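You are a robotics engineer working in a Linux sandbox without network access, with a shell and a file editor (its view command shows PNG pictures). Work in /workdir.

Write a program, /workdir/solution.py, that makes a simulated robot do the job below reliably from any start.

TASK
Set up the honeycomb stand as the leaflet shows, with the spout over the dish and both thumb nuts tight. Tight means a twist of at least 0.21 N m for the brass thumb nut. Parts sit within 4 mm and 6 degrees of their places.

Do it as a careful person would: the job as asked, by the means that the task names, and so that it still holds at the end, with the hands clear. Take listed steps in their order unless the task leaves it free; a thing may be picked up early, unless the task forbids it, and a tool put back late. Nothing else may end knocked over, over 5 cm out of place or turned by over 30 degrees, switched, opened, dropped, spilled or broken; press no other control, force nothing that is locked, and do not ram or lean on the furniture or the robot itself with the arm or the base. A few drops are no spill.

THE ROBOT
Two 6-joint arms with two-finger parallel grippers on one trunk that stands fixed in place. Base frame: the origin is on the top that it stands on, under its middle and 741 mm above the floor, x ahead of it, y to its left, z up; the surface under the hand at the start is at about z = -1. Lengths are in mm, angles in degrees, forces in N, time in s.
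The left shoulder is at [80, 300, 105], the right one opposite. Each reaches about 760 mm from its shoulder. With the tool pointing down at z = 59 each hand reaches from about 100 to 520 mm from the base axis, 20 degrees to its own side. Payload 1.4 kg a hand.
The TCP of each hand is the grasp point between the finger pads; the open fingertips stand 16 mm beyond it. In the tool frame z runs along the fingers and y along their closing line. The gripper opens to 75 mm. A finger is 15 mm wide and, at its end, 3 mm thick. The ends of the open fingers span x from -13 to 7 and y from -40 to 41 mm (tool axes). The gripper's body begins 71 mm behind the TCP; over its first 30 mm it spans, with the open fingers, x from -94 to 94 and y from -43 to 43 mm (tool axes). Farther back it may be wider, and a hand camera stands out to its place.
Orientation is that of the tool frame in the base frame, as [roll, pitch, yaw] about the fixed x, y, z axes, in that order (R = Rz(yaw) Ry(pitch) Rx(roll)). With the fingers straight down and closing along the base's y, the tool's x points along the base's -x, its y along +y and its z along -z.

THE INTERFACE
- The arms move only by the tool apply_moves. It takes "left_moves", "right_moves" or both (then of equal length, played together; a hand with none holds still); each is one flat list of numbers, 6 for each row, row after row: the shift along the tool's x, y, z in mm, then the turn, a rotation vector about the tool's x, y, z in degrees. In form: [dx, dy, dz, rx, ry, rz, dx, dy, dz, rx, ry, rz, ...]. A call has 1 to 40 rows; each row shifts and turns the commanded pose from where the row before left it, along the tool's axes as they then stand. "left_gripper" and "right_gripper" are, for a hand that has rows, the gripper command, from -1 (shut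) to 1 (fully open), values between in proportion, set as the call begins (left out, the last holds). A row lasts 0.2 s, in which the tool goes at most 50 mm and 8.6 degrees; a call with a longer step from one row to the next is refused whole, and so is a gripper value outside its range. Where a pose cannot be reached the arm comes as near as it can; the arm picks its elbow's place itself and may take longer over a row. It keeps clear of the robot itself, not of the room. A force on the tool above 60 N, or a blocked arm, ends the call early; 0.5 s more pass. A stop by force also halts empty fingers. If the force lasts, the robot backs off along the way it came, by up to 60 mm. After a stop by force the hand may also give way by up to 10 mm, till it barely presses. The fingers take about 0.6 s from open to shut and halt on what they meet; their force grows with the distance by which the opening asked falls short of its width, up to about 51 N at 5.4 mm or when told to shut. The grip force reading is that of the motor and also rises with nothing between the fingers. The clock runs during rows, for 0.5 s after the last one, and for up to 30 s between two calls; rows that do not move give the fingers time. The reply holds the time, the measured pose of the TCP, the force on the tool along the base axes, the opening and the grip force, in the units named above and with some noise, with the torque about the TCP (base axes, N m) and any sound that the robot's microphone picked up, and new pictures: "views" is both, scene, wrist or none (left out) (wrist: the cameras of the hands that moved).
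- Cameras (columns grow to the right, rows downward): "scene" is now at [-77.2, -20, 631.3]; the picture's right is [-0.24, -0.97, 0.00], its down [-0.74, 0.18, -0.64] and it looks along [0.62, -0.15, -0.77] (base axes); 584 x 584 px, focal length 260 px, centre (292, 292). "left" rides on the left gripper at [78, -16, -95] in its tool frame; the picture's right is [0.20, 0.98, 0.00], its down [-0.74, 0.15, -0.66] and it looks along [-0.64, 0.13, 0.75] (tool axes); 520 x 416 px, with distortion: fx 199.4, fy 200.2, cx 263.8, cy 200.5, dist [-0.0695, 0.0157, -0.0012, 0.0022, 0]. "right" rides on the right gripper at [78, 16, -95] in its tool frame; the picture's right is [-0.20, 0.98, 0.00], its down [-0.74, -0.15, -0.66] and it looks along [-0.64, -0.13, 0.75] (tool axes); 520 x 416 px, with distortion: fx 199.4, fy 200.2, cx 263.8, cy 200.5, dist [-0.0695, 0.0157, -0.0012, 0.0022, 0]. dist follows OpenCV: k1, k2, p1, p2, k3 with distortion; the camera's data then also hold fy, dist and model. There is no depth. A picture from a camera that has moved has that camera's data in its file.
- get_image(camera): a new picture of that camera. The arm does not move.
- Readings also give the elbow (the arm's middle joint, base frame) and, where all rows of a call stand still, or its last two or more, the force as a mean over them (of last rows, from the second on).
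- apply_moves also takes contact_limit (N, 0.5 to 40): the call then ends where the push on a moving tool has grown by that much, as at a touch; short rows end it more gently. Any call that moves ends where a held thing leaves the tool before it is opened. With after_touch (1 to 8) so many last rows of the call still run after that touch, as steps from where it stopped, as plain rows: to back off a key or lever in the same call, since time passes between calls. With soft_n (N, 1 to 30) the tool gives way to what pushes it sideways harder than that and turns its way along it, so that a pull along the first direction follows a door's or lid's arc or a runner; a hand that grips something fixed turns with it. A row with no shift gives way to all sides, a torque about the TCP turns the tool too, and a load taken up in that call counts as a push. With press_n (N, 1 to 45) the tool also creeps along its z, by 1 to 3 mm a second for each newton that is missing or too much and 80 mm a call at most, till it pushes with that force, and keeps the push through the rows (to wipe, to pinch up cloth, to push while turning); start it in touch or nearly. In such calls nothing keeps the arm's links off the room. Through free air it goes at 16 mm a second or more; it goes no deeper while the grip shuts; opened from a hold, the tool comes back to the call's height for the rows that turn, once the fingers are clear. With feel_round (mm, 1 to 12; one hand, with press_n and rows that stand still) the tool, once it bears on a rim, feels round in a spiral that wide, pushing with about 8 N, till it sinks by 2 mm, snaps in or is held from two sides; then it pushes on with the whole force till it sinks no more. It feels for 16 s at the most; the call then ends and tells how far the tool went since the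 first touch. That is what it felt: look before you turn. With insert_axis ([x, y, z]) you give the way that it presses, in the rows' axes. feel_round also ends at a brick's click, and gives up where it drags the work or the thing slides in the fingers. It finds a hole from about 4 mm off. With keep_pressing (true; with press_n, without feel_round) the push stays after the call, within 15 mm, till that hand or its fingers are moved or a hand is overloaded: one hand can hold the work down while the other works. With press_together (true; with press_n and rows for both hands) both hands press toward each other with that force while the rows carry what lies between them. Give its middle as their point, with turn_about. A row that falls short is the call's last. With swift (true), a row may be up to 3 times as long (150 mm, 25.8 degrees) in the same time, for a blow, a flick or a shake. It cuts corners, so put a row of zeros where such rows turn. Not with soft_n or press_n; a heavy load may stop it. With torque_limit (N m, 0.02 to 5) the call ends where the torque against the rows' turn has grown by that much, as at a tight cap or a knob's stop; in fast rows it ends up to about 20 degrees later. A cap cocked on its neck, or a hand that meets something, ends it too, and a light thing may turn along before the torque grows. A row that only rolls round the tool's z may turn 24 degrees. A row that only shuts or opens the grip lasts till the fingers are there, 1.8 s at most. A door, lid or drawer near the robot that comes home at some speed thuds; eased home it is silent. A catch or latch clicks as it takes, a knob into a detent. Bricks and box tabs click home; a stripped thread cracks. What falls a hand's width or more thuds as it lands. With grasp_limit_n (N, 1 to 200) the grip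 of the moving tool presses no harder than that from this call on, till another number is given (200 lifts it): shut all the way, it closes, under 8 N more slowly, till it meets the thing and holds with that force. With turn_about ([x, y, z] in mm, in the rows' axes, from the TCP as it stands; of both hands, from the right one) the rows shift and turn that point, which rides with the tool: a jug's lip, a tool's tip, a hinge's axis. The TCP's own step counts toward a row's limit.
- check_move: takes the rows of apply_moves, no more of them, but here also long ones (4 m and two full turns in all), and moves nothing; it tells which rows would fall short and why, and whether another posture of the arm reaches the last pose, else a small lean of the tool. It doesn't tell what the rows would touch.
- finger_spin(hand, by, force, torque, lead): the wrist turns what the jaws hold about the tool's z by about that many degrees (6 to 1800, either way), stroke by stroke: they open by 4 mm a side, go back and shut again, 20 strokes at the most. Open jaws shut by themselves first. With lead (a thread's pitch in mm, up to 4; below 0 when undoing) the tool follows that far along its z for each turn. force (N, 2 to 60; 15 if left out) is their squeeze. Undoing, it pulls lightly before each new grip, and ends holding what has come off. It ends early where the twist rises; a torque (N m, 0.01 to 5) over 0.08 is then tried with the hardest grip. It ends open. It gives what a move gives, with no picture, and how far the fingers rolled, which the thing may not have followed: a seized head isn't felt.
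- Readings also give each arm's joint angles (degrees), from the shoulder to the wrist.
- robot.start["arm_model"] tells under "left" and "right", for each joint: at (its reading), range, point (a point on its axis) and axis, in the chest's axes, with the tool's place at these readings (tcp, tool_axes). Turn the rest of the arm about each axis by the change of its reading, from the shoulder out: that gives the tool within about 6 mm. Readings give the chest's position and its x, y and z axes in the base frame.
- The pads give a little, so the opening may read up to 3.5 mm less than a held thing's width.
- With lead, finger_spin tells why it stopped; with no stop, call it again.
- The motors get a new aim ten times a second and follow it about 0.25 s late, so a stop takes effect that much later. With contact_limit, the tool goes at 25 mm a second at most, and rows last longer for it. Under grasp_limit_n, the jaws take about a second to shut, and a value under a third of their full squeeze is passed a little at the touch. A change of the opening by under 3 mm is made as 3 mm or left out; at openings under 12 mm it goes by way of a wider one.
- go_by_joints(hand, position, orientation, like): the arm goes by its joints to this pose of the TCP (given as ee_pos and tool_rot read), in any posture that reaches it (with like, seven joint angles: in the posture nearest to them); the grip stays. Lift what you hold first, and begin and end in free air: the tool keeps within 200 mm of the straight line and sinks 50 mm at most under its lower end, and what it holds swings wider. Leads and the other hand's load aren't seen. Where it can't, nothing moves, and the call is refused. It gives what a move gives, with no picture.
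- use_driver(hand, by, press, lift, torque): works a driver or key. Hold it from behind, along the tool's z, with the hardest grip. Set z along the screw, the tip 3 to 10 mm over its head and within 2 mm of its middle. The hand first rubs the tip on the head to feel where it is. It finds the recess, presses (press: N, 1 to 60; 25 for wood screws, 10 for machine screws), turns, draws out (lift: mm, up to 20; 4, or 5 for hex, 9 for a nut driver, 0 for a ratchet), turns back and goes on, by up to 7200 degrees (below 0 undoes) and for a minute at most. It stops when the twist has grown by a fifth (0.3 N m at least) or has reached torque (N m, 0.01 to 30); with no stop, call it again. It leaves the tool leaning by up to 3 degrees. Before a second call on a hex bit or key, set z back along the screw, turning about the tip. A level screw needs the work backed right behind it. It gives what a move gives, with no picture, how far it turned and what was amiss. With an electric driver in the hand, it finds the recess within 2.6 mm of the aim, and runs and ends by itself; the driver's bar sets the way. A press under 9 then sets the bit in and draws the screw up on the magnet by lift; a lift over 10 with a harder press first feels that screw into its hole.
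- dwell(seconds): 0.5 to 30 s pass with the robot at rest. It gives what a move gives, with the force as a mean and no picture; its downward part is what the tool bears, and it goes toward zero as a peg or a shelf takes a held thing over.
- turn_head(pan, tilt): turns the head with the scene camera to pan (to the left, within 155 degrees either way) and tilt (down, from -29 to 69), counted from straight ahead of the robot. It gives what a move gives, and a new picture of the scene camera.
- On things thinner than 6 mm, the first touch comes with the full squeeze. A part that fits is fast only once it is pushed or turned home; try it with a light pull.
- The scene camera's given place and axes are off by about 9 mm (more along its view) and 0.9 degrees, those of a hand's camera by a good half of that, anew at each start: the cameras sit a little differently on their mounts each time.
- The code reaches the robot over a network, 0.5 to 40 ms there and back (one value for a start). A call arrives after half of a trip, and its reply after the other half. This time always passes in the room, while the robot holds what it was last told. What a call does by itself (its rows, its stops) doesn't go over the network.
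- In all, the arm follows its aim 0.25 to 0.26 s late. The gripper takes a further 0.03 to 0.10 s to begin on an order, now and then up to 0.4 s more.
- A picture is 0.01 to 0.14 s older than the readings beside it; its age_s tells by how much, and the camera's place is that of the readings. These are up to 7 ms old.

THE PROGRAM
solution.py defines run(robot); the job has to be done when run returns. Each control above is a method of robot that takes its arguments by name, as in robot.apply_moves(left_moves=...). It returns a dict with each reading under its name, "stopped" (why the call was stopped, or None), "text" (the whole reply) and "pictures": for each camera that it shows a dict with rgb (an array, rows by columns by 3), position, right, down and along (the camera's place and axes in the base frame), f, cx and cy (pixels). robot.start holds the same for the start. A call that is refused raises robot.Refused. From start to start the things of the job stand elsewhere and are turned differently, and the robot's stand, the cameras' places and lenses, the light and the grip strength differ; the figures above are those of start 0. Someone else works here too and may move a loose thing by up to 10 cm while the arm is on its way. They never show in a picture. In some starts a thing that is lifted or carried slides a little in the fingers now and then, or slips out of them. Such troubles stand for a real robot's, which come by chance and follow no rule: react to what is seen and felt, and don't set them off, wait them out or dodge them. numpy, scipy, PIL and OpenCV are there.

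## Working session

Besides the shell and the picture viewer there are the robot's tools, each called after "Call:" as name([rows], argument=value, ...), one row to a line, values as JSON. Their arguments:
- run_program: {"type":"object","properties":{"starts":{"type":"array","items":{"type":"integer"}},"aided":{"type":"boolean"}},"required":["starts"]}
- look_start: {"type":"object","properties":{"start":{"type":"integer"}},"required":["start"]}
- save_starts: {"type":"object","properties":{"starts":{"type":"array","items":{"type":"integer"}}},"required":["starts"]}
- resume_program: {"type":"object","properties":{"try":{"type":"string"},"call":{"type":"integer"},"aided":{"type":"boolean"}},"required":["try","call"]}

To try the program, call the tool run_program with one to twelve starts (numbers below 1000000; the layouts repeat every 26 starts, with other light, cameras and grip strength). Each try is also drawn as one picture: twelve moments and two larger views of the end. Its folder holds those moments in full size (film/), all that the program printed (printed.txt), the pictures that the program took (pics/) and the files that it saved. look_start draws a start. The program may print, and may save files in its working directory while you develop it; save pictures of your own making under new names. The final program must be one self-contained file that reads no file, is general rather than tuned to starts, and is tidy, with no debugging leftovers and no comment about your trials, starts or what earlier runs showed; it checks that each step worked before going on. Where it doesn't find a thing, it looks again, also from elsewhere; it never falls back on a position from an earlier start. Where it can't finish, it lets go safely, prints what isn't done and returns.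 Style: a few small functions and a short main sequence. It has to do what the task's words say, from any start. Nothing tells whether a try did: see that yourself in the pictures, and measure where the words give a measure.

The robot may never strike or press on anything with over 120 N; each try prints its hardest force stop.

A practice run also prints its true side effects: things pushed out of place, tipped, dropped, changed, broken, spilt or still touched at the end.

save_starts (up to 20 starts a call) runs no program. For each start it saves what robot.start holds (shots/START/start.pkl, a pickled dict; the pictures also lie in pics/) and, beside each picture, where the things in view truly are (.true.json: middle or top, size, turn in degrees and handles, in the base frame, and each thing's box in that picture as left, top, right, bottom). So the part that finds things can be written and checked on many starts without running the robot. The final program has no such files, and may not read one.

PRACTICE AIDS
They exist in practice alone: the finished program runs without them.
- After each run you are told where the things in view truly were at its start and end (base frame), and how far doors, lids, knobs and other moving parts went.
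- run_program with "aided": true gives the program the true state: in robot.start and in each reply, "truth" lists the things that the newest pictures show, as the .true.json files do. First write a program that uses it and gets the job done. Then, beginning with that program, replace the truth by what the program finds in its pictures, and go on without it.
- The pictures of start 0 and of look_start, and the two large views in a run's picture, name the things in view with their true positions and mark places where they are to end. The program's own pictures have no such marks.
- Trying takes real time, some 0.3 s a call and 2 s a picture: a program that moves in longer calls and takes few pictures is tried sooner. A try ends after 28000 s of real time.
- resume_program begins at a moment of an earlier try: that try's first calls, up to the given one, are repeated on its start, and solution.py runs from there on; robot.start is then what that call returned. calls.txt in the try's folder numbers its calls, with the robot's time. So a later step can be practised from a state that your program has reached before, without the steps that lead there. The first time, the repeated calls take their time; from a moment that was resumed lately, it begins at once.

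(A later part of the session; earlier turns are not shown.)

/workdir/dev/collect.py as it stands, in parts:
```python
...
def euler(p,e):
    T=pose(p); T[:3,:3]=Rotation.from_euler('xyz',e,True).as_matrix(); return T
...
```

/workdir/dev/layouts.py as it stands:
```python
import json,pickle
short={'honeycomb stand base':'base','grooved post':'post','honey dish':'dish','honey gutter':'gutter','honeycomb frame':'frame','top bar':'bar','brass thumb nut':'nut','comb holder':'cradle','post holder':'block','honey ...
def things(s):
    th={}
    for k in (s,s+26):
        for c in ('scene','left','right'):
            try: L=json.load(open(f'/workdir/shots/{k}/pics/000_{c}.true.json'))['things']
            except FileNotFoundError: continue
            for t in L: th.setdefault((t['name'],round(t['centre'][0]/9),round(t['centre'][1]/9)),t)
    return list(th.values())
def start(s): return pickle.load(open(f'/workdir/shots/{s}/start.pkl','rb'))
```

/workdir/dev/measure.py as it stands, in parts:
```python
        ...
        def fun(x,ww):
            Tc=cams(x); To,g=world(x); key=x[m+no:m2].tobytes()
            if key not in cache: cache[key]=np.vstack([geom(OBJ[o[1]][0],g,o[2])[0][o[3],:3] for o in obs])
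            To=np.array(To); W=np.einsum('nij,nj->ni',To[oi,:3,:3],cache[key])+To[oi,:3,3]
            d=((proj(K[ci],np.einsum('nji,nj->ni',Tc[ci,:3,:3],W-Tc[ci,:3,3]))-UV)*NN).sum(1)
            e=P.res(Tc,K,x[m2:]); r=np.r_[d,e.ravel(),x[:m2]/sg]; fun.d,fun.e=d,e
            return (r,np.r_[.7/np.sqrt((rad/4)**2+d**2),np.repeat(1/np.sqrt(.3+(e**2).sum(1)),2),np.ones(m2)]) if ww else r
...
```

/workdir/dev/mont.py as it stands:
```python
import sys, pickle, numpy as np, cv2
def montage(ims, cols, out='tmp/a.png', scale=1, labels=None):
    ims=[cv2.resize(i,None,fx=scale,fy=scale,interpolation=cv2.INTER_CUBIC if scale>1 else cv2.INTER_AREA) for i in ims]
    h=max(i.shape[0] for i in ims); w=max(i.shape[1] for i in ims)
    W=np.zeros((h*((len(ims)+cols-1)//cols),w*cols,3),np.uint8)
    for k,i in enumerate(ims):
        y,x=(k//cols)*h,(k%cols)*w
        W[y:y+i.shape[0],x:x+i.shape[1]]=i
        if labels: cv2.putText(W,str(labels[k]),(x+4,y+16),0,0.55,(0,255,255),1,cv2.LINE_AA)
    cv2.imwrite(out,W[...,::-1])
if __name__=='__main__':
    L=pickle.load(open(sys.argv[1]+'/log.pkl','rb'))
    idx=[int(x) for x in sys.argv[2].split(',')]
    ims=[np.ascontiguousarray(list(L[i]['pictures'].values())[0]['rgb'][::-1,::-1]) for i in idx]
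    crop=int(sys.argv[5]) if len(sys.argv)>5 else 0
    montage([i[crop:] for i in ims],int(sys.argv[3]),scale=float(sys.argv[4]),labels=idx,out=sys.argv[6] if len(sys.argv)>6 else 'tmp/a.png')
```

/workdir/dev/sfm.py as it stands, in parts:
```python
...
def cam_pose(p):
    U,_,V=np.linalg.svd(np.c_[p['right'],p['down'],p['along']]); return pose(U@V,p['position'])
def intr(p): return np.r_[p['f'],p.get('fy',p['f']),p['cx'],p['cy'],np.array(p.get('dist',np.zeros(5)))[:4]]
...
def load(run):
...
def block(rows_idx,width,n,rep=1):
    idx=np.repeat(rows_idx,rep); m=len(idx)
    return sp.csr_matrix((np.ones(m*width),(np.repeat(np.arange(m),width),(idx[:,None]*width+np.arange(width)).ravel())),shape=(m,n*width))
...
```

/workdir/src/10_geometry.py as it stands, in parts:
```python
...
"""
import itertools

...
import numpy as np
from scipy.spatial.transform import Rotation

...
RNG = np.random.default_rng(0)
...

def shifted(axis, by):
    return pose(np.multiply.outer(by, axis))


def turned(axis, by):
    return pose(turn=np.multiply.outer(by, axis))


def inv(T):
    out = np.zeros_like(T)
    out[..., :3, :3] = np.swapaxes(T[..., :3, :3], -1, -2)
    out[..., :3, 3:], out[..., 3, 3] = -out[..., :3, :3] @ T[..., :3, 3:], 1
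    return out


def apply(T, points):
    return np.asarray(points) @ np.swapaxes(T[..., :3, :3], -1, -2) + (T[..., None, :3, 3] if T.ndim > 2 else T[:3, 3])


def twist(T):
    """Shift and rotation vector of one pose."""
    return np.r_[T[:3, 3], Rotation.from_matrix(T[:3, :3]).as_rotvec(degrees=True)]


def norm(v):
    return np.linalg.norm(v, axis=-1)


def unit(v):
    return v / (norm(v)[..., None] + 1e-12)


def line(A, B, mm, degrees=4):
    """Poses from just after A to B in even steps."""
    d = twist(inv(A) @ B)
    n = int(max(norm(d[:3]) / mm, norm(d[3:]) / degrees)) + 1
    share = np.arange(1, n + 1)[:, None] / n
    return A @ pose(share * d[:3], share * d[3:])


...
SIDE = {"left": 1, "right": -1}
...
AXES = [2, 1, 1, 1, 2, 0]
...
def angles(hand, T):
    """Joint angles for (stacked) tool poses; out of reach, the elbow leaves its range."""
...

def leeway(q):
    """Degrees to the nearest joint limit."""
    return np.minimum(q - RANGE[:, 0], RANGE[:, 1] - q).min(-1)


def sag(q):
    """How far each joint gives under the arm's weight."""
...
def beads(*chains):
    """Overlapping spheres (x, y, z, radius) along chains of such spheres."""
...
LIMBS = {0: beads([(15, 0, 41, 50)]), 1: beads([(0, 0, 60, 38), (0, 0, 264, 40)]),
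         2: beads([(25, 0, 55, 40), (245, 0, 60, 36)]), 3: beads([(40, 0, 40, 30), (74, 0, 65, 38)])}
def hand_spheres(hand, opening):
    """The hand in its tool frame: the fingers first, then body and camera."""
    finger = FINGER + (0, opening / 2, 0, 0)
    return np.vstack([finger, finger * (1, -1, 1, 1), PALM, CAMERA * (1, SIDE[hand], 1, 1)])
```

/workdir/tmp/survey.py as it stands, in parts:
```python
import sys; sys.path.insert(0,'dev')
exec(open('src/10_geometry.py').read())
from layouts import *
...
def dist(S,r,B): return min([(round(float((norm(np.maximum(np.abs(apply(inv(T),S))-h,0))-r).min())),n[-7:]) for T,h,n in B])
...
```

```bash
cd /workdir
python - <<'E'
s=open('src/10_geometry.py').read()
s=s.replace('''def shifted(axis''','''def euler(shift, roll_pitch_yaw):
    return pose(shift, Rotation.from_euler("xyz", roll_pitch_yaw, True).as_rotvec(degrees=True))


def shifted(axis''')
s=s.replace('''def norm(v):''','''def screws(T):
    """Columns: how the room's origin moves and turns (radians) per mm and per degree along the axes of T."""
    spin = np.radians(T[:3, :3])
    return np.block([[T[:3, :3], np.cross(T[:3, 3], spin.T).T], [0 * spin, spin]])


def norm(v):''')
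s=s.replace("return np.linalg.norm(v, axis=-1)",'return np.sqrt(np.einsum("...i,...i", v, v))')
s=s.replace('''def leeway(q):''','''def joint_screws(F):
    return np.transpose([screws(F[k])[:, 3 + axis] for k, axis in enumerate(AXES)])


def leeway(q):''')
open('src/10_geometry.py','w').write(s)
E
cat > src/20_parts.py <<'E'
# ---------------------------------------------------------------- the parts

def box(x0, x1, y0, y1, z0, z1, T=np.eye(4)):
    """A solid as its pose and its half sizes."""
    return T @ pose(((x0 + x1) / 2, (y0 + y1) / 2, (z0 + z1) / 2)), np.abs([x1 - x0, y1 - y0, z1 - z0]) / 2


def drum(r, z0, z1):
    return [box(-0.92 * r, 0.92 * r, -0.38 * r, 0.38 * r, z0, z1, turned(Z, a)) for a in (0, 45, 90, 135)]


def edges(*corners, bulge=(0, 0)):
    """Samples (point, step, bulge) along a polyline. A bulge makes it the outline of a round body."""
    out = []
    for a, b in zip(np.array(corners, float), np.array(corners[1:], float)):
        n = int(norm(b - a) / 2.5) + 1
        share = (np.arange(n)[:, None] + 0.5) / n
        out.append(np.c_[a + share * (b - a), np.tile((b - a) / n, (n, 1)), np.interp(share, (0, 1), bulge)])
    return out


def loop(outline, z):
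    return edges(*[(x, y, z) for x, y in outline + outline[:1]])


def prism(outline, z0, z1):
    return loop(outline, z0) + loop(outline, z1) + [edges((x, y, z0), (x, y, z1))[0] for x, y in outline]


def rectangle(a, b, x=0, y=0):
    return [(x - a, y - b), (x + a, y - b), (x + a, y + b), (x - a, y + b)]


def circle(r, x=0, y=0):
    return [(x + r * np.cos(a), y + r * np.sin(a)) for a in np.linspace(0, 2 * np.pi, int(r) + 9)[1:]]


def flanks(x, z0, z1, r0, r1):
    return edges((x, 0, z0), (x, 0, z1), bulge=(r0, r1)) + edges((x, 0, z1), (x, 0, z0), bulge=(r1, r0))


class Shape:
    """Solids, visible edges, tint (warm, light, dark), the turn about z that leaves it the same,
    its other resting turns, and where it can be pinched (centre, closing line, width)."""

    def __init__(self, name, solids, lines, tint, period=360, tumbles=(), pinches=()):
        self.name, self.tint, self.period, self.pinches = name, np.float32(tint), period, pinches
        self.solids, self.halves = map(np.array, zip(*solids))
        self.edges = np.vstack(lines)
        self.corners = apply(self.solids, self.halves[:, None] * list(itertools.product((-1, 1), repeat=3)))
        self.centre = (self.corners.min((0, 1)) + self.corners.max((0, 1))) / 2
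        turns = pose(turn=[(0, 0, 0), *tumbles]) @ pose(-self.centre)
        self.rests = [shifted(Z, -apply(T, self.corners)[..., 2].min()) @ T for T in turns]


BOTH = (1, -1)
WARM, LIGHT, DARK = np.eye(3)
BASE = Shape("base", [box(-150, 150, -79, 79, 0, 28)],
             prism(rectangle(150, 79), 0, 28) + loop(circle(31, y=-42), 34) + loop(circle(27, y=-42), 34)
             + loop(rectangle(11.4, 23.4, 110, 29), 28) + loop(rectangle(11.4, 23.4, -110, 29), 28), WARM)
DISH = Shape("dish", drum(29, 24, 34) + drum(26, 0, 24),
             loop(circle(30), 34) + loop(circle(27), 34) + loop(circle(26), 0) + flanks(0, 0, 34, 26, 30),
             LIGHT - WARM, 0, [180 * X],
             [((28 * x, 28 * y, 24), (x, y, 0), 3) for x, y in circle(1)] + [((0, 0, 24), (x, y, 0), 59) for x, y in circle(1)])
POST = Shape("post", [box(-11, 3, -23, 23, 0, 190), box(-11, 11, -23, 23, 0, 66), box(-6.1, -1.9, -2.1, 2.1, 190, 209)]
             + [box(-11, 11, 13 * s, 23 * s, 0, 190) for s in BOTH],
             [edges((x, y, 0), (x, y, 190))[0] for x, y in rectangle(11, 23)] + loop(rectangle(11, 23), 0)
             + loop([(11, 15), (11, 23), (-11, 23), (-11, -23), (11, -23), (11, -15), (3, -15), (3, 15)], 190)
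             + edges((11, 13, 186), (11, 13, 66), (11, -13, 66), (11, -13, 186)) + flanks(-4, 191, 209, 3, 3),
             WARM, 360, [90 * Y, -90 * Y, 90 * X, -90 * X],
             [((0, 0, z), Y, 46) for z in (60, 90, 120, 150, 178)] + [((0, 0, 52), X, 22)]
             + [((0, 13 * s, z), X, 22) for z in (90, 130, 175) for s in BOTH])
TRAY = [(10, -43), (94, 0), (94, 43), (-94, 43), (-94, 0), (-10, -43)]
GUTTER = Shape("gutter", [box(-94, 94, 41, 43, 0, 22), box(-94, 94, 0, 43, 0, 2)]
               + [solid for s in BOTH for solid in (
                   box(92 * s, 94 * s, 0, 43, 0, 22), box(92 * s, 106 * s, 9, 33, 0, 22),
                   box(-47, 47, 0, 2, 0, 22, pose((52 * s, -21.5, 0), 27.1 * s * Z)),
                   box(-47, 47, 0, 40, 0, 2, pose((52 * s, -21.5, 0), 27.1 * s * Z)))],
               edges(*[(x, y, 22) for x, y in TRAY]) + loop(TRAY, 0) + [edges((x, y, 0), (x, y, 22))[0] for x, y in TRAY]
               + edges(*[(x, y, 22) for x, y in ((9, -41.2), (92, 1.2), (92, 41), (-92, 41), (-92, 1.2), (-9, -41.2))])
               + prism(rectangle(6, 12, 100, 21), 0, 22) + prism(rectangle(6, 12, -100, 21), 0, 22),
               0.3 * LIGHT - WARM, 360, [180 * X, -90 * X],
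               [((x, 42, 13), Y, 2) for x in (-70, -35, 0, 35, 70)]
               + [((x * s, 0.512 * x - 47, 13), (43 * s, -84, 0), 2) for x in (22, 45, 68) for s in BOTH])
FRAME = Shape("comb frame", [box(-106, 106, -12, 12, 0, 100)],
              prism(rectangle(106, 12), 0, 100) + edges((-98, 12, 10), (-98, 12, 90), (98, 12, 90), (98, 12, 10))
              + edges((-98, -12, 10), (-98, -12, 90), (98, -12, 90), (98, -12, 10)), WARM, 180, [90 * X],
              [((x, 0, 94), Y, 24) for x in range(-80, 81, 20)])
BAR = Shape("top bar", [box(-127, 127, -18, 18, 0, 12)],
            prism(rectangle(127, 18), 0, 12) + [e for s in BOTH for z in (0, 12) for e in loop(circle(3.8, 114 * s), z)],
            WARM, 180, [90 * X],
            [((x, 0, 8), Y, 36) for x in range(-90, 91, 30)] + [((x, 6 * s, 6), Z, 12) for x in (-60, 0, 60) for s in BOTH])
NUT = Shape("thumb nut", drum(14, 0, 16),
            [e for r in (13.8, 2.8) for z in (0, 16) for e in loop(circle(r), z)] + flanks(0, 0, 16, 13.8, 13.8),
            WARM, 0, [90 * X], [((0, 0, 9), Y, 27)])
CRADLE = Shape("comb holder", [box(-115, 115, -40, 40, 0, 22)], prism(rectangle(115, 40), 0, 22), DARK, 180)
BLOCK = Shape("post holder", [box(-75, 75, -40, 40, 0, 28)], prism(rectangle(75, 40), 0, 28), DARK, 180, [90 * X, 90 * Y])
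LEAFLET = Shape("leaflet", [box(-210, 210, 0, 4, 0, 292, pose((0, -96, 0), -25 * X))],
                edges((-210, -96, 1), (210, -96, 1), (210, 27, 265), (-210, 27, 265), (-210, -96, 1)), LIGHT)


class Unknown:
    """Six numbers that pictures can correct, and how far off they may be."""

    def __init__(self, *spread):
        self.value, self.spread = np.zeros(6), np.repeat(spread, 6 // len(spread)).astype(float)

    def pose(self):
        return pose(self.value[:3], self.value[3:])


class Thing:
    """A part that lies in the room or rides in an arm's tool frame."""

    def __init__(self, shape, T):
        self.shape = shape
        self.put(T)

    def put(self, T, arm=None, spread=(1, 1)):
        self.arm, self.middle, self.error = arm, T @ pose(self.shape.centre), Unknown(*spread)

    def doubt(self, *spread):
        self.put(self.local(), self.arm, spread)

    def local(self):
        return self.middle @ self.error.pose() @ pose(-self.shape.centre)

    def pose(self):
        return self.arm.tool() @ self.local() if self.arm else self.local()

    def chain(self, view):
        """Its pose when the view was taken, and how each unknown moves it."""
        tool, moves = view.stances[self.arm].chain() if self.arm else (np.eye(4), {})
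        return tool @ self.local(), {**moves, self.error: screws(tool @ self.middle @ self.error.pose())}
E
cat > src/30_arms.py <<'E'
# ---------------------------------------------------------------- the arms

MOUNT = {"left": euler((76.7, -15.6, -95), (-41.05, 0, 78.3)), "right": euler((76.7, 15.6, -95), (-41.05, 0, 101.7))}
STIFFNESS = np.radians([80, 80, 80, 10, 10, 10]) * 1000  # N mm per degree
PLAY = np.array([0.11, 0, 0, 0, 0, 0])


class Stance:
    """An arm's readings while it rests."""

    def __init__(self, arm, q):
        self.arm, self.q, self.slack = arm, q, Unknown(0.1, 0.06, 0.06, 0.1, 0.12, 0.15)

    def joints(self):
        q = self.q + self.arm.offsets.value + self.slack.value
        return q + sag(q)

    def chain(self):
        """The tool's pose, and how each unknown moves it."""
        arm, F = self.arm, self.arm.frames(self.joints())
        moves = joint_screws(F)
        return F[6], {arm.foot: screws(arm.seat @ arm.foot.pose()), arm.offsets: moves, self.slack: moves}


class Arm:
    """One arm with its calibration. Joint angles are true ones, unless they are called read or aimed."""

    def __init__(self, robot, hand):
        self.robot, self.hand, self.seat = robot, hand, pose((60, 300 * SIDE[hand], 0))
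        self.foot, self.offsets, self.mount = Unknown(10, 1.2), Unknown(0.1, 0.7, 0.7, 2.5, 2.5, 2.5), Unknown(3, 0.4)
        self.aim = euler(robot.start[hand + "_ee_pos"], robot.start[hand + "_tool_rot"])
        self.read = angles(hand, self.aim)
        self.stance, self.trim = Stance(self, self.read), np.zeros(6)
        self.note(robot.start)

    def note(self, reply):
        hand = self.hand
        self.read = angles(hand, euler(reply[hand + "_ee_pos"], reply[hand + "_tool_rot"]))
        q = np.clip(self.stance.q, self.read - PLAY, self.read + PLAY)
        if np.abs(q - self.stance.q).max() > 1e-6:
            self.stance = Stance(self, q)
        self.opening = reply[hand + "_gripper_width"]

    def stand(self):
        return self.seat @ self.foot.pose() @ inv(self.seat)

    def frames(self, q):
        return self.stand() @ frames(self.hand, q)

    def tool(self):
        return self.frames(self.stance.joints())[6]

    def spheres(self, q, opening):
        """Centres and radii: the hand, then the links from the wrist back to the shoulder."""
        F = self.frames(q)
        bodies = [(6, hand_spheres(self.hand, opening))] + [(k, LIMBS[k]) for k in (3, 2, 1, 0)]
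        return (np.concatenate([apply(F[..., k, :, :], s[:, :3]) for k, s in bodies], -2),
                np.concatenate([s[:, 3] for _, s in bodies]))
E
cat > src/40_vision.py <<'E'
# ---------------------------------------------------------------- seeing

POLE = beads([(-5, 0, 30, 52), (-5, 0, 75, 48)], [(-10, 0, 115, 24), (-140, 0, 480, 24)], [(-110, 0, 590, 95)])
OPPONENT = np.float32([(0.33, 0.34, 0.33), (0.7, 0, -0.7), (0.35, -0.7, 0.35)])


class View:
    """A picture with the arms' stances at that moment."""

    def __init__(self, picture, arms, arm=None, mount=None):
        self.arm, self.mount = arm, arm.mount if arm else mount
        self.stances, self.openings = {a: a.stance for a in arms}, {a: a.opening for a in arms}
        self.rgb = np.ascontiguousarray(picture["rgb"], np.uint8)
        self.image = cv2.GaussianBlur(np.float32(self.rgb) @ OPPONENT.T, (0, 0), 0.6)
        self.focal = np.array([picture["f"], picture.get("fy", picture["f"])])
        self.centre, self.dist = np.array([picture["cx"], picture["cy"]]) - 0.5, np.array(picture.get("dist", np.zeros(5)))
        self.given, self.slack = pose(picture["position"]), Unknown(0.5, 0.1)
        self.given[:3, :3] = Rotation.from_matrix(np.c_[picture["right"], picture["down"], picture["along"]]).as_matrix()

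    def chain(self):
        """The camera's pose, and how each unknown moves it."""
        if self.arm:
            tool, moves = self.stances[self.arm].chain()
            C = tool @ MOUNT[self.arm.hand] @ self.mount.pose()
        else:
            C = self.given @ self.slack.pose() @ self.mount.pose()
            moves = {self.slack: screws(C)}
        return C, {**moves, self.mount: screws(C)}

    def project(self, points):
        """Pixels of points in the camera's frame, and which of them lie in the picture."""
        k1, k2, p1, p2 = map(float, self.dist[:4])
        depth = np.maximum(points[..., 2], 1)
        x, y = points[..., 0] / depth, points[..., 1] / depth
        r2 = np.minimum(x * x + y * y, 9)
        scale = 1 + r2 * (k1 + k2 * r2) + 2 * (p1 * y + p2 * x)
        u = (x * scale + p2 * r2) * float(self.focal[0]) + float(self.centre[0])
        v = (y * scale + p1 * r2) * float(self.focal[1]) + float(self.centre[1])
        inside = (depth > 20) & (r2 < 3.5) & (u > 3) & (v > 3) & (u < self.rgb.shape[1] - 4) & (v < self.rgb.shape[0] - 4)
        return np.stack([u, v], -1), inside

    def rays(self, pixels):
        flat = cv2.undistortPoints(((pixels - self.centre) / self.focal)[:, None], np.eye(3), self.dist)[:, 0]
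        return unit(np.c_[flat, np.ones(len(flat))])

    def blockers(self, things):
        """All that can hide something: solids and spheres."""
        spheres = [np.c_[a.spheres(s.joints(), self.openings[a])] for a, s in self.stances.items()]
        return [(t.chain(self)[0], t.shape) for t in things], np.vstack(spheres + [POLE])


def free_length(eye, rays, placed, spheres):
    """How far each ray from the eye gets."""
    to = spheres[:, :3] - eye
    along = rays @ to.T
    hit = (along ** 2 > norm(to) ** 2 - spheres[:, 3] ** 2) & (along > 30)
    length = np.where(hit, along - spheres[:, 3], 1e4).min(1, initial=1e4)
    for T, shape in placed:
        to = apply(T, shape.centre) - eye
        near = (rays @ to) ** 2 > to @ to - norm(shape.corners - shape.centre).max() ** 2
        if near.any():
            A = inv(T @ shape.solids)
            way = A[:, :3, :3] @ rays[near].T + 1e-9
            middle, half = -apply(A, eye[None]).transpose(0, 2, 1) / way, np.abs((shape.halves[..., None] - 0.3) / way)
            enter, leave = (middle - half).max(1), (middle + half).min(1)
            length[near] = np.minimum(length[near], np.where((leave > enter) & (enter > 0), enter, 1e4).min(0))
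    return length


def outline(view, C, T, shape, blockers):
    """A part's visible edge samples, some pixels apart: points, pixels and the edges' directions in the picture."""
    points, steps = apply(T, shape.edges[:, :3]), shape.edges[:, 3:6] @ T[:3, :3].T
    points += shape.edges[:, 6:] * unit(np.cross(steps, points - C[:3, 3]))
    (pixels, ahead), (inside, _) = view.project(apply(inv(C), np.array([points, points + steps])))
    keep = np.flatnonzero(np.diff(np.cumsum(norm(ahead - pixels) * inside) // 3.5, prepend=0))
    sight = points[keep] - C[:3, 3]
    keep = keep[free_length(C[:3, 3], unit(sight), *blockers) > norm(sight) - 0.5]
    return points[keep], pixels[keep], unit(ahead - pixels)[keep]


def crossings(view, pixels, along, reach):
    """Offsets and strengths of the six clearest edges that run beside each sample."""
    across = along[:, ::-1] * (1, -1)
    offsets = np.arange(-reach - 2, reach + 2.1, 0.5)
    rows = [cv2.remap(view.image, np.float32((pixels + side * along)[:, None] + across[:, None] * offsets[:, None]),
                      None, cv2.INTER_CUBIC, borderMode=cv2.BORDER_REPLICATE) for side in (-1.5, 0, 1.5)]
    mean = sum(rows) / 3
    slope, skew = norm(mean[:, 2:] - mean[:, :-2]), norm(rows[2] - rows[0])[:, 2:-2] / 3
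    a, b, c = slope[:, :-2], slope[:, 1:-1], slope[:, 2:]
    clutter = cv2.blur(slope, (21, 1))[:, 1:-1]
    strength = ((b > a) & (b >= c)) * b ** 2 / (b ** 2 + (3 + 0.7 * clutter) ** 2 + (3 * skew) ** 2)
    place = offsets[2:-2] + np.clip(0.25 * (c - a) / np.maximum(2 * b - a - c, 1e-6), -0.5, 0.5)
    best = np.argsort(-strength, 1)[:, :6]
    return np.take_along_axis(place, best, 1), np.take_along_axis(strength, best, 1) ** 2


def columns(free, moves, against):
    """How the free unknowns, in units of their spread, move one body against another."""
    zero = np.zeros((6, 6))
    return np.hstack([(moves.get(u, zero) - against.get(u, zero)) * u.spread for u in free])


def edge_terms(views, things, scenery, free, loose):
    """For all visible samples: pixels per unknown, the edges found beside them, and whose samples they are."""
    terms = [(np.zeros((0, 6 * len(free))), np.zeros((0, 6)), np.zeros((0, 6)), np.zeros(0, int))]
    for view in views:
        (C, camera_moves), blockers = view.chain(), view.blockers({*scenery, *things})
        for k, thing in enumerate(things):
            T, moves = thing.chain(view)
            points, pixels, along = outline(view, C, T, thing.shape, blockers)
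            if len(points):
                nudged = view.project(apply(inv(C), points[:, None] + 0.1 * np.eye(3)))[0]
                push = 10 * np.einsum("nij,nj->ni", nudged - pixels[:, None], along[:, ::-1] * (1, -1))
                J = np.c_[push, np.cross(points, push)] @ columns(free, moves, camera_moves)
                reach = int(np.clip(2 * loose * norm(J).max(), 3, 24))
                terms.append((J, *crossings(view, pixels, along, reach), np.full(len(J), k)))
    return [np.concatenate(t) for t in zip(*terms)]


def align(J, offsets, strengths, H, g, starts):
    """Draws the samples onto the edges from many starts at once. Gives the best step and how well each sample fits."""
    steps = RNG.normal(size=(starts, len(g))) * np.linspace(0, 1.4, starts)[:, None] ** 0.5
    for blur in (3, 3, 2, 2, 1.4, 1.4, 1, 1, 0.7, 0.6, 0.6)[0 if starts > 1 else 5:]:
        miss = offsets - (steps @ J.T)[..., None]
        pull = strengths * np.exp(-0.5 * (miss / blur) ** 2)
        fit = pull.sum(-1)
        score = np.log(fit + 0.15).sum(1) + steps @ g - 0.5 * (steps @ H * steps).sum(1)
        order = np.argsort(-score)[:1 + len(steps) * (blur > 0.6) * 3 // 4]
        share = 0.6 / (fit[order] + 0.15) / blur ** 2
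        ahead = (share * (pull * offsets).sum(-1)[order]) @ J + g
        steps = np.linalg.solve(J.T * (share * fit[order])[:, None] @ J + H, ahead[..., None])[..., 0]
    return steps[0], np.minimum(fit[order[0]], 1)


def advance(free, step):
    for unknown, part in zip(free, step.reshape(-1, 6)):
        unknown.value += part * unknown.spread


def prior(free):
    return np.eye(6 * len(free)), -np.concatenate([u.value / u.spread for u in free])


def slacks(views):
    return list(dict.fromkeys(u for v in views for u in [s.slack for s in v.stances.values()] + [v.slack] * (not v.arm)))


def fit(views, things, scenery, also=(), known=prior, rounds=(1, 0.3, 0)):
    """Corrects the things' poses, and other unknowns too. Gives for each thing its fit (0 to 1) and its sample count."""
    free = [t.error for t in things] + list(also)
    for loose in rounds:
        J, offsets, strengths, owner = edge_terms(views, things, scenery, free, loose)
        step, fits = align(J, offsets, strengths, *known(free), 1 + int(40 * loose ** 2))
        advance(free, step)
    counts = np.bincount(owner, minlength=len(things))
    return np.bincount(owner, fits, len(things)) / (counts + 3), counts


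def landmarks(views):
    """Pairs of views with their rays to the same spots in the room."""
    sift, found, pairs = cv2.SIFT_create(900, contrastThreshold=0.02, enable_precise_upscale=True), [], []
    for view in views:
        spots, looks = sift.detectAndCompute(cv2.cvtColor(view.rgb, cv2.COLOR_RGB2GRAY), None)
        if len(spots) > 10:
            rays, C = view.rays(np.array([s.pt for s in spots])), view.chain()[0]
            room = free_length(C[:3, 3], rays @ C[:3, :3].T, [], view.blockers([])[1] + (0, 0, 0, 5)) > 2000
            found.append((view, rays[room], unit(np.sqrt(looks[room]))))
    for (v, a, first), (w, b, second) in itertools.combinations(found, 2):
        if min(len(a), len(b)) > 10:
            apart = 1 - first @ second.T
            mate, two = apart.argmin(1), np.partition(apart, 1, axis=1)
            good = (two[:, 0] < 0.55 * two[:, 1]) & (apart.argmin(0)[mate] == np.arange(len(a)))
            if good.sum() > 7:
                pairs.append((v, w, a[good], b[mate[good]]))
    return pairs


def landmark_terms(pairs, free, tolerance):
    """Normal equations that make the rays of each landmark meet."""
    H, g = prior(free)
    chains = {view: view.chain() for view in {view for pair in pairs for view in pair[:2]}}
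    for v, w, a, b in pairs:
        (A, first), (B, second) = chains[v], chains[w]
        a, b, t = a @ A[:3, :3].T, b @ B[:3, :3].T, (B - A)[:3, 3]
        scale = 200 / (np.hypot(norm(np.cross(t, a)), norm(np.cross(t, b))) + 1)
        normal = np.cross(a, b)
        miss, push = scale * (normal @ t), normal - np.outer(normal @ unit(t), unit(t))
        J = scale[:, None] * np.c_[push, np.cross(B[:3, 3], push) + np.cross(b, np.cross(t, a))]
        weighted, S = 2 * J.T * (tolerance / (tolerance ** 2 + miss ** 2)) ** 2, columns(free, second, first)
        H, g = H + S.T @ (weighted @ J) @ S, g - S.T @ (weighted @ miss)
    return H, g


CELL = 4
GRID = np.stack(np.meshgrid(np.arange(-80, 944, CELL), np.arange(-864, 864, CELL), [0], indexing="ij"), -1)[:, :, 0]


def overheads(views, scenery):
    """Gives a function: for a height, the tints and edge directions that the views agree on over the table."""
    prepared = []
    for view in views:
        C, (rows, cols) = view.chain()[0], view.rgb.shape[:2]
        rays = view.rays(np.mgrid[0:rows:4, 0:cols:4][::-1].reshape(2, -1).T + 1.5) @ C[:3, :3].T
        length = free_length(C[:3, 3], rays, *view.blockers(scenery))
        ground = C[:3, 3] + rays * C[2, 3] / np.maximum(-rays[:, 2:], 1e-3)
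        bare = (length > 2000) & (np.abs(ground[:, 0] - 300) < 260) & (np.abs(ground[:, 1]) < 560)
        if bare.sum() > 50:
            rgb = (view.rgb + 8.0) / (np.median(view.rgb[::4, ::4].reshape(-1, 3)[bare], 0) + 8)
            warm, light = np.clip(2 * np.log(rgb[..., 0] / rgb[..., 2]) - 0.25, 0, 1), np.log(rgb.mean(2))
            tints = np.dstack([warm, np.clip(2.5 * light - 0.3, 0, 1) * (1 - warm), np.clip(-1.6 * light - 0.3, 0, 1) * (1 - warm)])
            depth = cv2.resize(cv2.erode(np.float32(length).reshape(view.rgb[::4, ::4].shape[:2]), None), (cols, rows),
                               interpolation=cv2.INTER_NEAREST)
            prepared.append((view, np.float32(inv(C)), np.float32(np.dstack([tints, depth]))))

    @functools.cache
    def overhead(z):
        tints, grain, count = 0, 0, 1.0
        for view, A, layers in prepared:
            points = apply(A, np.float32(GRID + z * Z))
            pixels, inside = view.project(points)
            layers, image = (cv2.remap(m, pixels, None, cv2.INTER_LINEAR, borderMode=cv2.BORDER_REPLICATE) for m in (layers, view.image))
            seen = inside & (layers[..., 3] > norm(points))
            slope = cv2.Sobel(image, -1, 0, 1, scale=1 / 8) + 1j * cv2.Sobel(image, -1, 1, 0, scale=1 / 8)
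            doubled = np.einsum("ijk,ijk->ij", slope, slope)
            tints, grain, count = tints + layers[..., :3] * seen[..., None], grain + seen * doubled / (np.abs(doubled) + 40), count + seen
        return tints / count[..., None], grain / count
    return overhead


def candidates(shape, rest, overhead, count):
    """The likeliest poses of a shape that lies on the table in the given way, with their scores."""
    def stamp(points, values, blur):
        template = np.zeros(GRID.shape[:2], np.complex64)
        np.add.at(template, tuple(np.rint(points[:, :2] / CELL).astype(int).T), values)
        return np.conj(fft.fft2(template)) * blur

    blur = np.float32(np.exp(-16 * (fft.fftfreq(len(GRID))[:, None] ** 2 + fft.fftfreq(GRID.shape[1]) ** 2)))
    top = apply(rest, shape.corners[0])[:, 2].max()
    points, steps = apply(rest, shape.edges[:, :3]), unit(shape.edges[:, 3:6]) @ rest[:3, :3].T
    rim = (np.abs(points[:, 2] - top) < 7) & (np.abs(steps[:, 2]) < 0.5)
    layers = [(fft.fft2(overhead(round(top))[1]), points[rim], -(steps[rim, 0] + 1j * steps[rim, 1]) ** 2 / rim.sum(), 2)]
    flat = np.mgrid[-230:231:3, -130:131:3, 0:1].reshape(3, -1).T
    levels = np.arange(top, 10, -55)
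    for z in levels:
        gap = box_gaps(flat + (z - 2) * Z, rest @ shape.solids, shape.halves)
        core, halo = gap < 1, (gap > 5) & (gap < 14)
        values = 0.6 * (core / core.sum() - 0.7 * halo / halo.sum()) / len(levels)
        layers.append((fft.fft2(overhead(round(z))[0] @ shape.tint), flat[core | halo], values[core | halo], 0))
    yaws = np.arange(0, max(shape.period, 1) if abs(rest[2, 2]) > 0.9 else 360, min(800 / norm(points[:, :2]).max(), 30))
    scores = np.array([fft.ifft2(sum(spectrum * stamp(apply(turned(Z, yaw), at), values * np.exp(1j * spin * np.radians(yaw)), blur)
                                     for spectrum, at, values, spin in layers)).real for yaw in yaws], np.float32)
    for _ in range(count):
        k, i, j = np.unravel_index(scores.argmax(), scores.shape)
        yield scores[k, i, j], pose(GRID[i, j], yaws[k] * Z) @ rest
        scores[np.cos(np.radians(yaws - yaws[k])) > 0.7, max(i - 6, 0):i + 7, max(j - 6, 0):j + 7] = -1


def box_gaps(points, solids, halves):
    """Distance from each point to the nearest solid."""
    return norm(np.maximum(np.abs(apply(inv(solids), points)) - halves[:, None], 0)).min(0)
E
sed -i 's/^import itertools/import functools\nimport itertools/; s/^from scipy.spatial.transform/from scipy import fft\nfrom scipy.spatial.transform/' src/10_geometry.py
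cat > dev/lib.py <<'E'
import os; os.environ['OMP_NUM_THREADS']='1'; os.environ['OPENBLAS_NUM_THREADS']='1'
import glob,sys,pickle,time,types
sys.path.insert(0,'/workdir/dev')
for _f in sorted(glob.glob('/workdir/src/[0-9]*.py')): exec(compile(open(_f).read(),_f,'exec'))
from mont import montage
import layouts
np.set_printoptions(precision=2,suppress=True,linewidth=200)
NAMES={'honeycomb stand base':BASE,'grooved post':POST,'honey dish':DISH,'honey gutter':GUTTER,'honeycomb frame':FRAME,'top bar':BAR,'brass thumb nut':NUT,'comb holder':CRADLE,'post holder':BLOCK,'honeycomb stand leaflet':LEAFLET}
def true_things(L):
    out={}
    for t in L:
        if t['name'] in NAMES:
            sh=NAMES[t['name']]; T=pose(t['centre'][:2]+[6*(sh is FRAME)],Z*t['yaw'])@sh.rests[int(t['tilt']==90)]
            if not any(o.shape is sh and norm((o.pose()-T)[:3,3])<5 for o in out): out[Thing(sh,T)]=1
    return list(out)
def load_survey(run):
    L=pickle.load(open(run+'/log.pkl','rb')); robot=types.SimpleNamespace(start=L[0]); arms=[Arm(robot,h) for h in SIDE]; head=Unknown(7,0.6); views=[]
    for r in L:
        for a in arms: a.note(r)
        for c,p in r['pictures'].items(): views.append(View(p,arms,{a.hand:a for a in arms}.get(c),head))
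    return arms,head,views,true_things([t for r in L for t in r['truth']])
def draw(view,things,scale=2,scenery=()):
    im=cv2.resize(view.rgb,None,fx=scale,fy=scale,interpolation=cv2.INTER_CUBIC); C=view.chain()[0]; B=view.blockers({*things,*scenery})
    for t in things:
        for u in outline(view,C,t.chain(view)[0],t.shape,B)[1]: cv2.circle(im,tuple(np.rint(((u+.5)*scale-.5)*16).astype(int).tolist()),14,(255,0,255) if t.arm else (0,255,0),-1,cv2.LINE_AA,4)
    return im
E
cat > tmp/t.py <<'E'
exec(open('dev/lib.py').read())
arms,head,views,truth=load_survey(sys.argv[1])
t=time.time(); pairs=landmarks(views); print(len(pairs),sum(len(p[2]) for p in pairs),time.time()-t)
free=[u for a in arms for u in(a.foot,a.offsets,a.mount)]+[head]+slacks(views)
for tol in (20,12,8,5,3,2,1.4,1,1,.8):
    H,g=landmark_terms(pairs,free,tol); advance(free,np.linalg.solve(H,g))
print(np.array([u.value for u in free[:7]]),time.time()-t); print((np.sqrt(np.diag(np.linalg.inv(H))).reshape(-1,6)*[u.spread for u in free])[:7])
print(np.std([u.value for u in free[7:]],0))
montage([draw(v,truth,1) for v in views[:20]],5,'tmp/a.png',0.7,list(range(20)))
ov=overheads(views,[]); print(time.time()-t); ims=[]
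for z in (16,28,190):
    a,b=ov(z); ims+=[np.uint8(np.clip(a,0,1)*255)[::-1,::-1],cv2.cvtColor(np.uint8(np.dstack([np.angle(b)%(2*np.pi)*90/np.pi,0*b.real+255,np.clip(abs(b)*400,0,255)])),cv2.COLOR_HSV2RGB)[::-1,::-1]]
print(time.time()-t); montage(ims,2,'tmp/b.png',2)
E
python tmp/t.py runs/008_start2
```

```text
293 9840 2.2493908405303955
[[-12.96  -0.04   7.01   0.07  -0.62  -0.26]
 [ -0.    -0.17   0.15  -3.63  -0.18  -1.6 ]
 [ -1.47  -7.06  -1.52   0.17  -0.28  -0.2 ]
 [  8.7   -2.73   2.41  -0.1   -1.14  -0.32]
 [ -0.     0.53  -0.28   2.54   0.35   2.57]
 [ -3.87   0.16  -1.01  -0.05  -0.47  -0.13]
 [ -0.89  -0.72  -0.     0.37  -0.54  -0.03]] 2.9478423595428467
[[2.87 2.35 2.87 0.15 0.18 0.36]
 [0.1  0.18 0.39 0.26 0.07 0.39]
 [0.88 0.54 0.66 0.05 0.25 0.29]
 [2.7  2.45 2.93 0.16 0.18 0.36]
 [0.1  0.2  0.44 0.28 0.06 0.39]
 [0.85 0.58 0.59 0.05 0.25 0.29]
 [0.97 1.64 2.35 0.17 0.23 0.28]]
[0.05 0.05 0.06 0.03 0.05 0.05]
4.038684129714966
4.667618036270142
```

View /workdir/tmp/b.png

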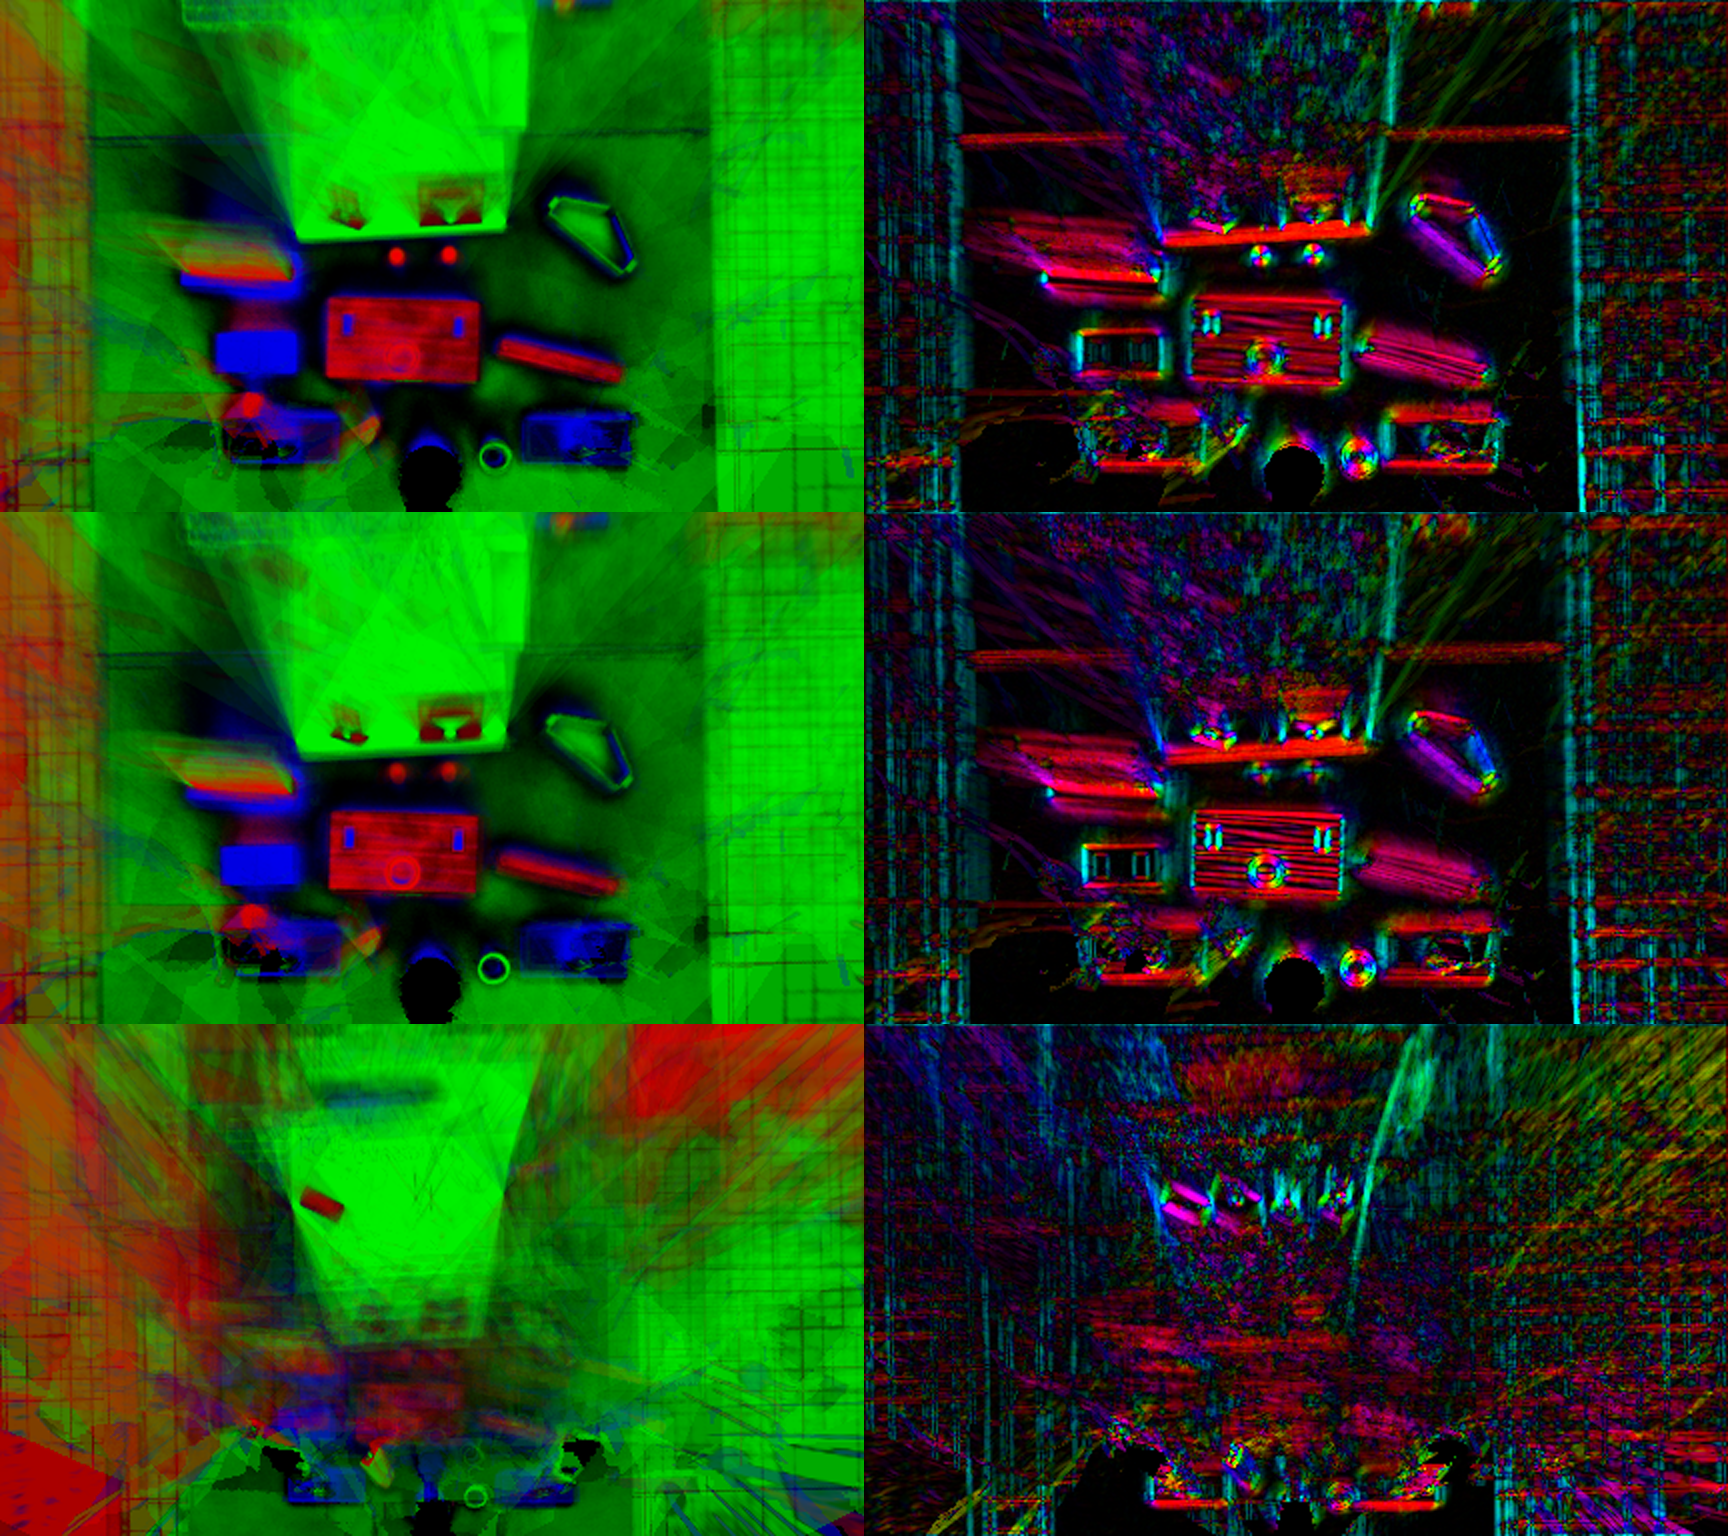

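```bash
cd /workdir; cat > tmp/t.py <<'E'
exec(open('dev/lib.py').read())
out=[]
for run in sorted(glob.glob('runs/00[89]_*')):
    arms,head,views,truth=load_survey(run); pairs=landmarks(views)
    free=[u for a in arms for u in(a.foot,a.offsets,a.mount)]+[head]+slacks(views)
    for tol in (20,12,8,5,3,2,1.4,1,1,.8):
        H,g=landmark_terms(pairs,free,tol); advance(free,np.linalg.solve(H,g))
    for a in arms:
        V=[v for v in views if v.arm is a]; rep=twist(inv(a.aim@MOUNT[a.hand])@V[0].given)
        out.append((run,a.hand,a.mount.value.copy(),rep,np.mean([v.rgb for v in V],0),V[0].focal,V[0].centre,V[0].dist,np.mean([v.openings[a] for v in V]),a.offsets.value,a.foot.value))
pickle.dump(out,open('tmp/fingers.pkl','wb'))
for h in SIDE:
    A=np.array([o[2] for o in out if o[1]==h]); B=np.array([o[3] for o in out if o[1]==h]); print(h,A.mean(0),A.std(0),'\n',B.mean(0),B.std(0),(A-B).std(0)); print(np.std([o[-2] for o in out if o[1]==h],0),np.mean([o[-2] for o in out if o[1]==h],0),np.std([o[-1] for o in out if o[1]==h],0))
ims=[]
for o in out[:2]:
    im=cv2.resize(np.uint8(np.clip(o[4][130:330,90:450]*1.8,0,255)),None,fx=4,fy=4,interpolation=cv2.INTER_CUBIC)
    for u in range(100,450,20): cv2.putText(im,str(u),((u-90)*4,12),0,.4,(255,0,0)); cv2.line(im,((u-90)*4+2,0),((u-90)*4+2,20),(255,0,0))
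    for u in range(140,330,20): cv2.putText(im,str(u),(0,(u-130)*4),0,.4,(255,0,0)); cv2.line(im,(0,(u-130)*4+2),(30,(u-130)*4+2),(255,0,0))
    ims.append(im)
montage(ims,1,'tmp/a.png')
E
python tmp/t.py
```

```text
left [-1.1  -1.11 -0.27  0.08 -0.2  -0.09] [2.07 3.39 4.45 0.27 0.25 0.19] 
 [ 0.49  0.01 -0.07  0.   -0.01 -0.  ] [0.12 0.54 0.17 0.06 0.07 0.06] [2.1  3.68 4.43 0.26 0.29 0.17]
[0.   0.23 0.23 2.32 1.54 2.66] [-0.    0.12 -0.01  0.52  0.27  0.66] [8.52 2.03 3.81 0.12 0.23 0.36]
right [ 0.29 -0.85 -1.48 -0.19 -0.05 -0.04] [2.5  3.24 5.42 0.31 0.32 0.22] 
 [ 0.79 -0.15  0.48  0.03 -0.01  0.02] [0.17 0.12 0.16 0.06 0.06 0.06] [2.39 3.28 5.45 0.31 0.33 0.25]
[0.   0.21 0.3  2.02 1.52 2.69] [ 0.    0.35 -0.15  0.14  0.01  0.6 ] [7.61 4.01 3.3  0.15 0.36 0.47]
```

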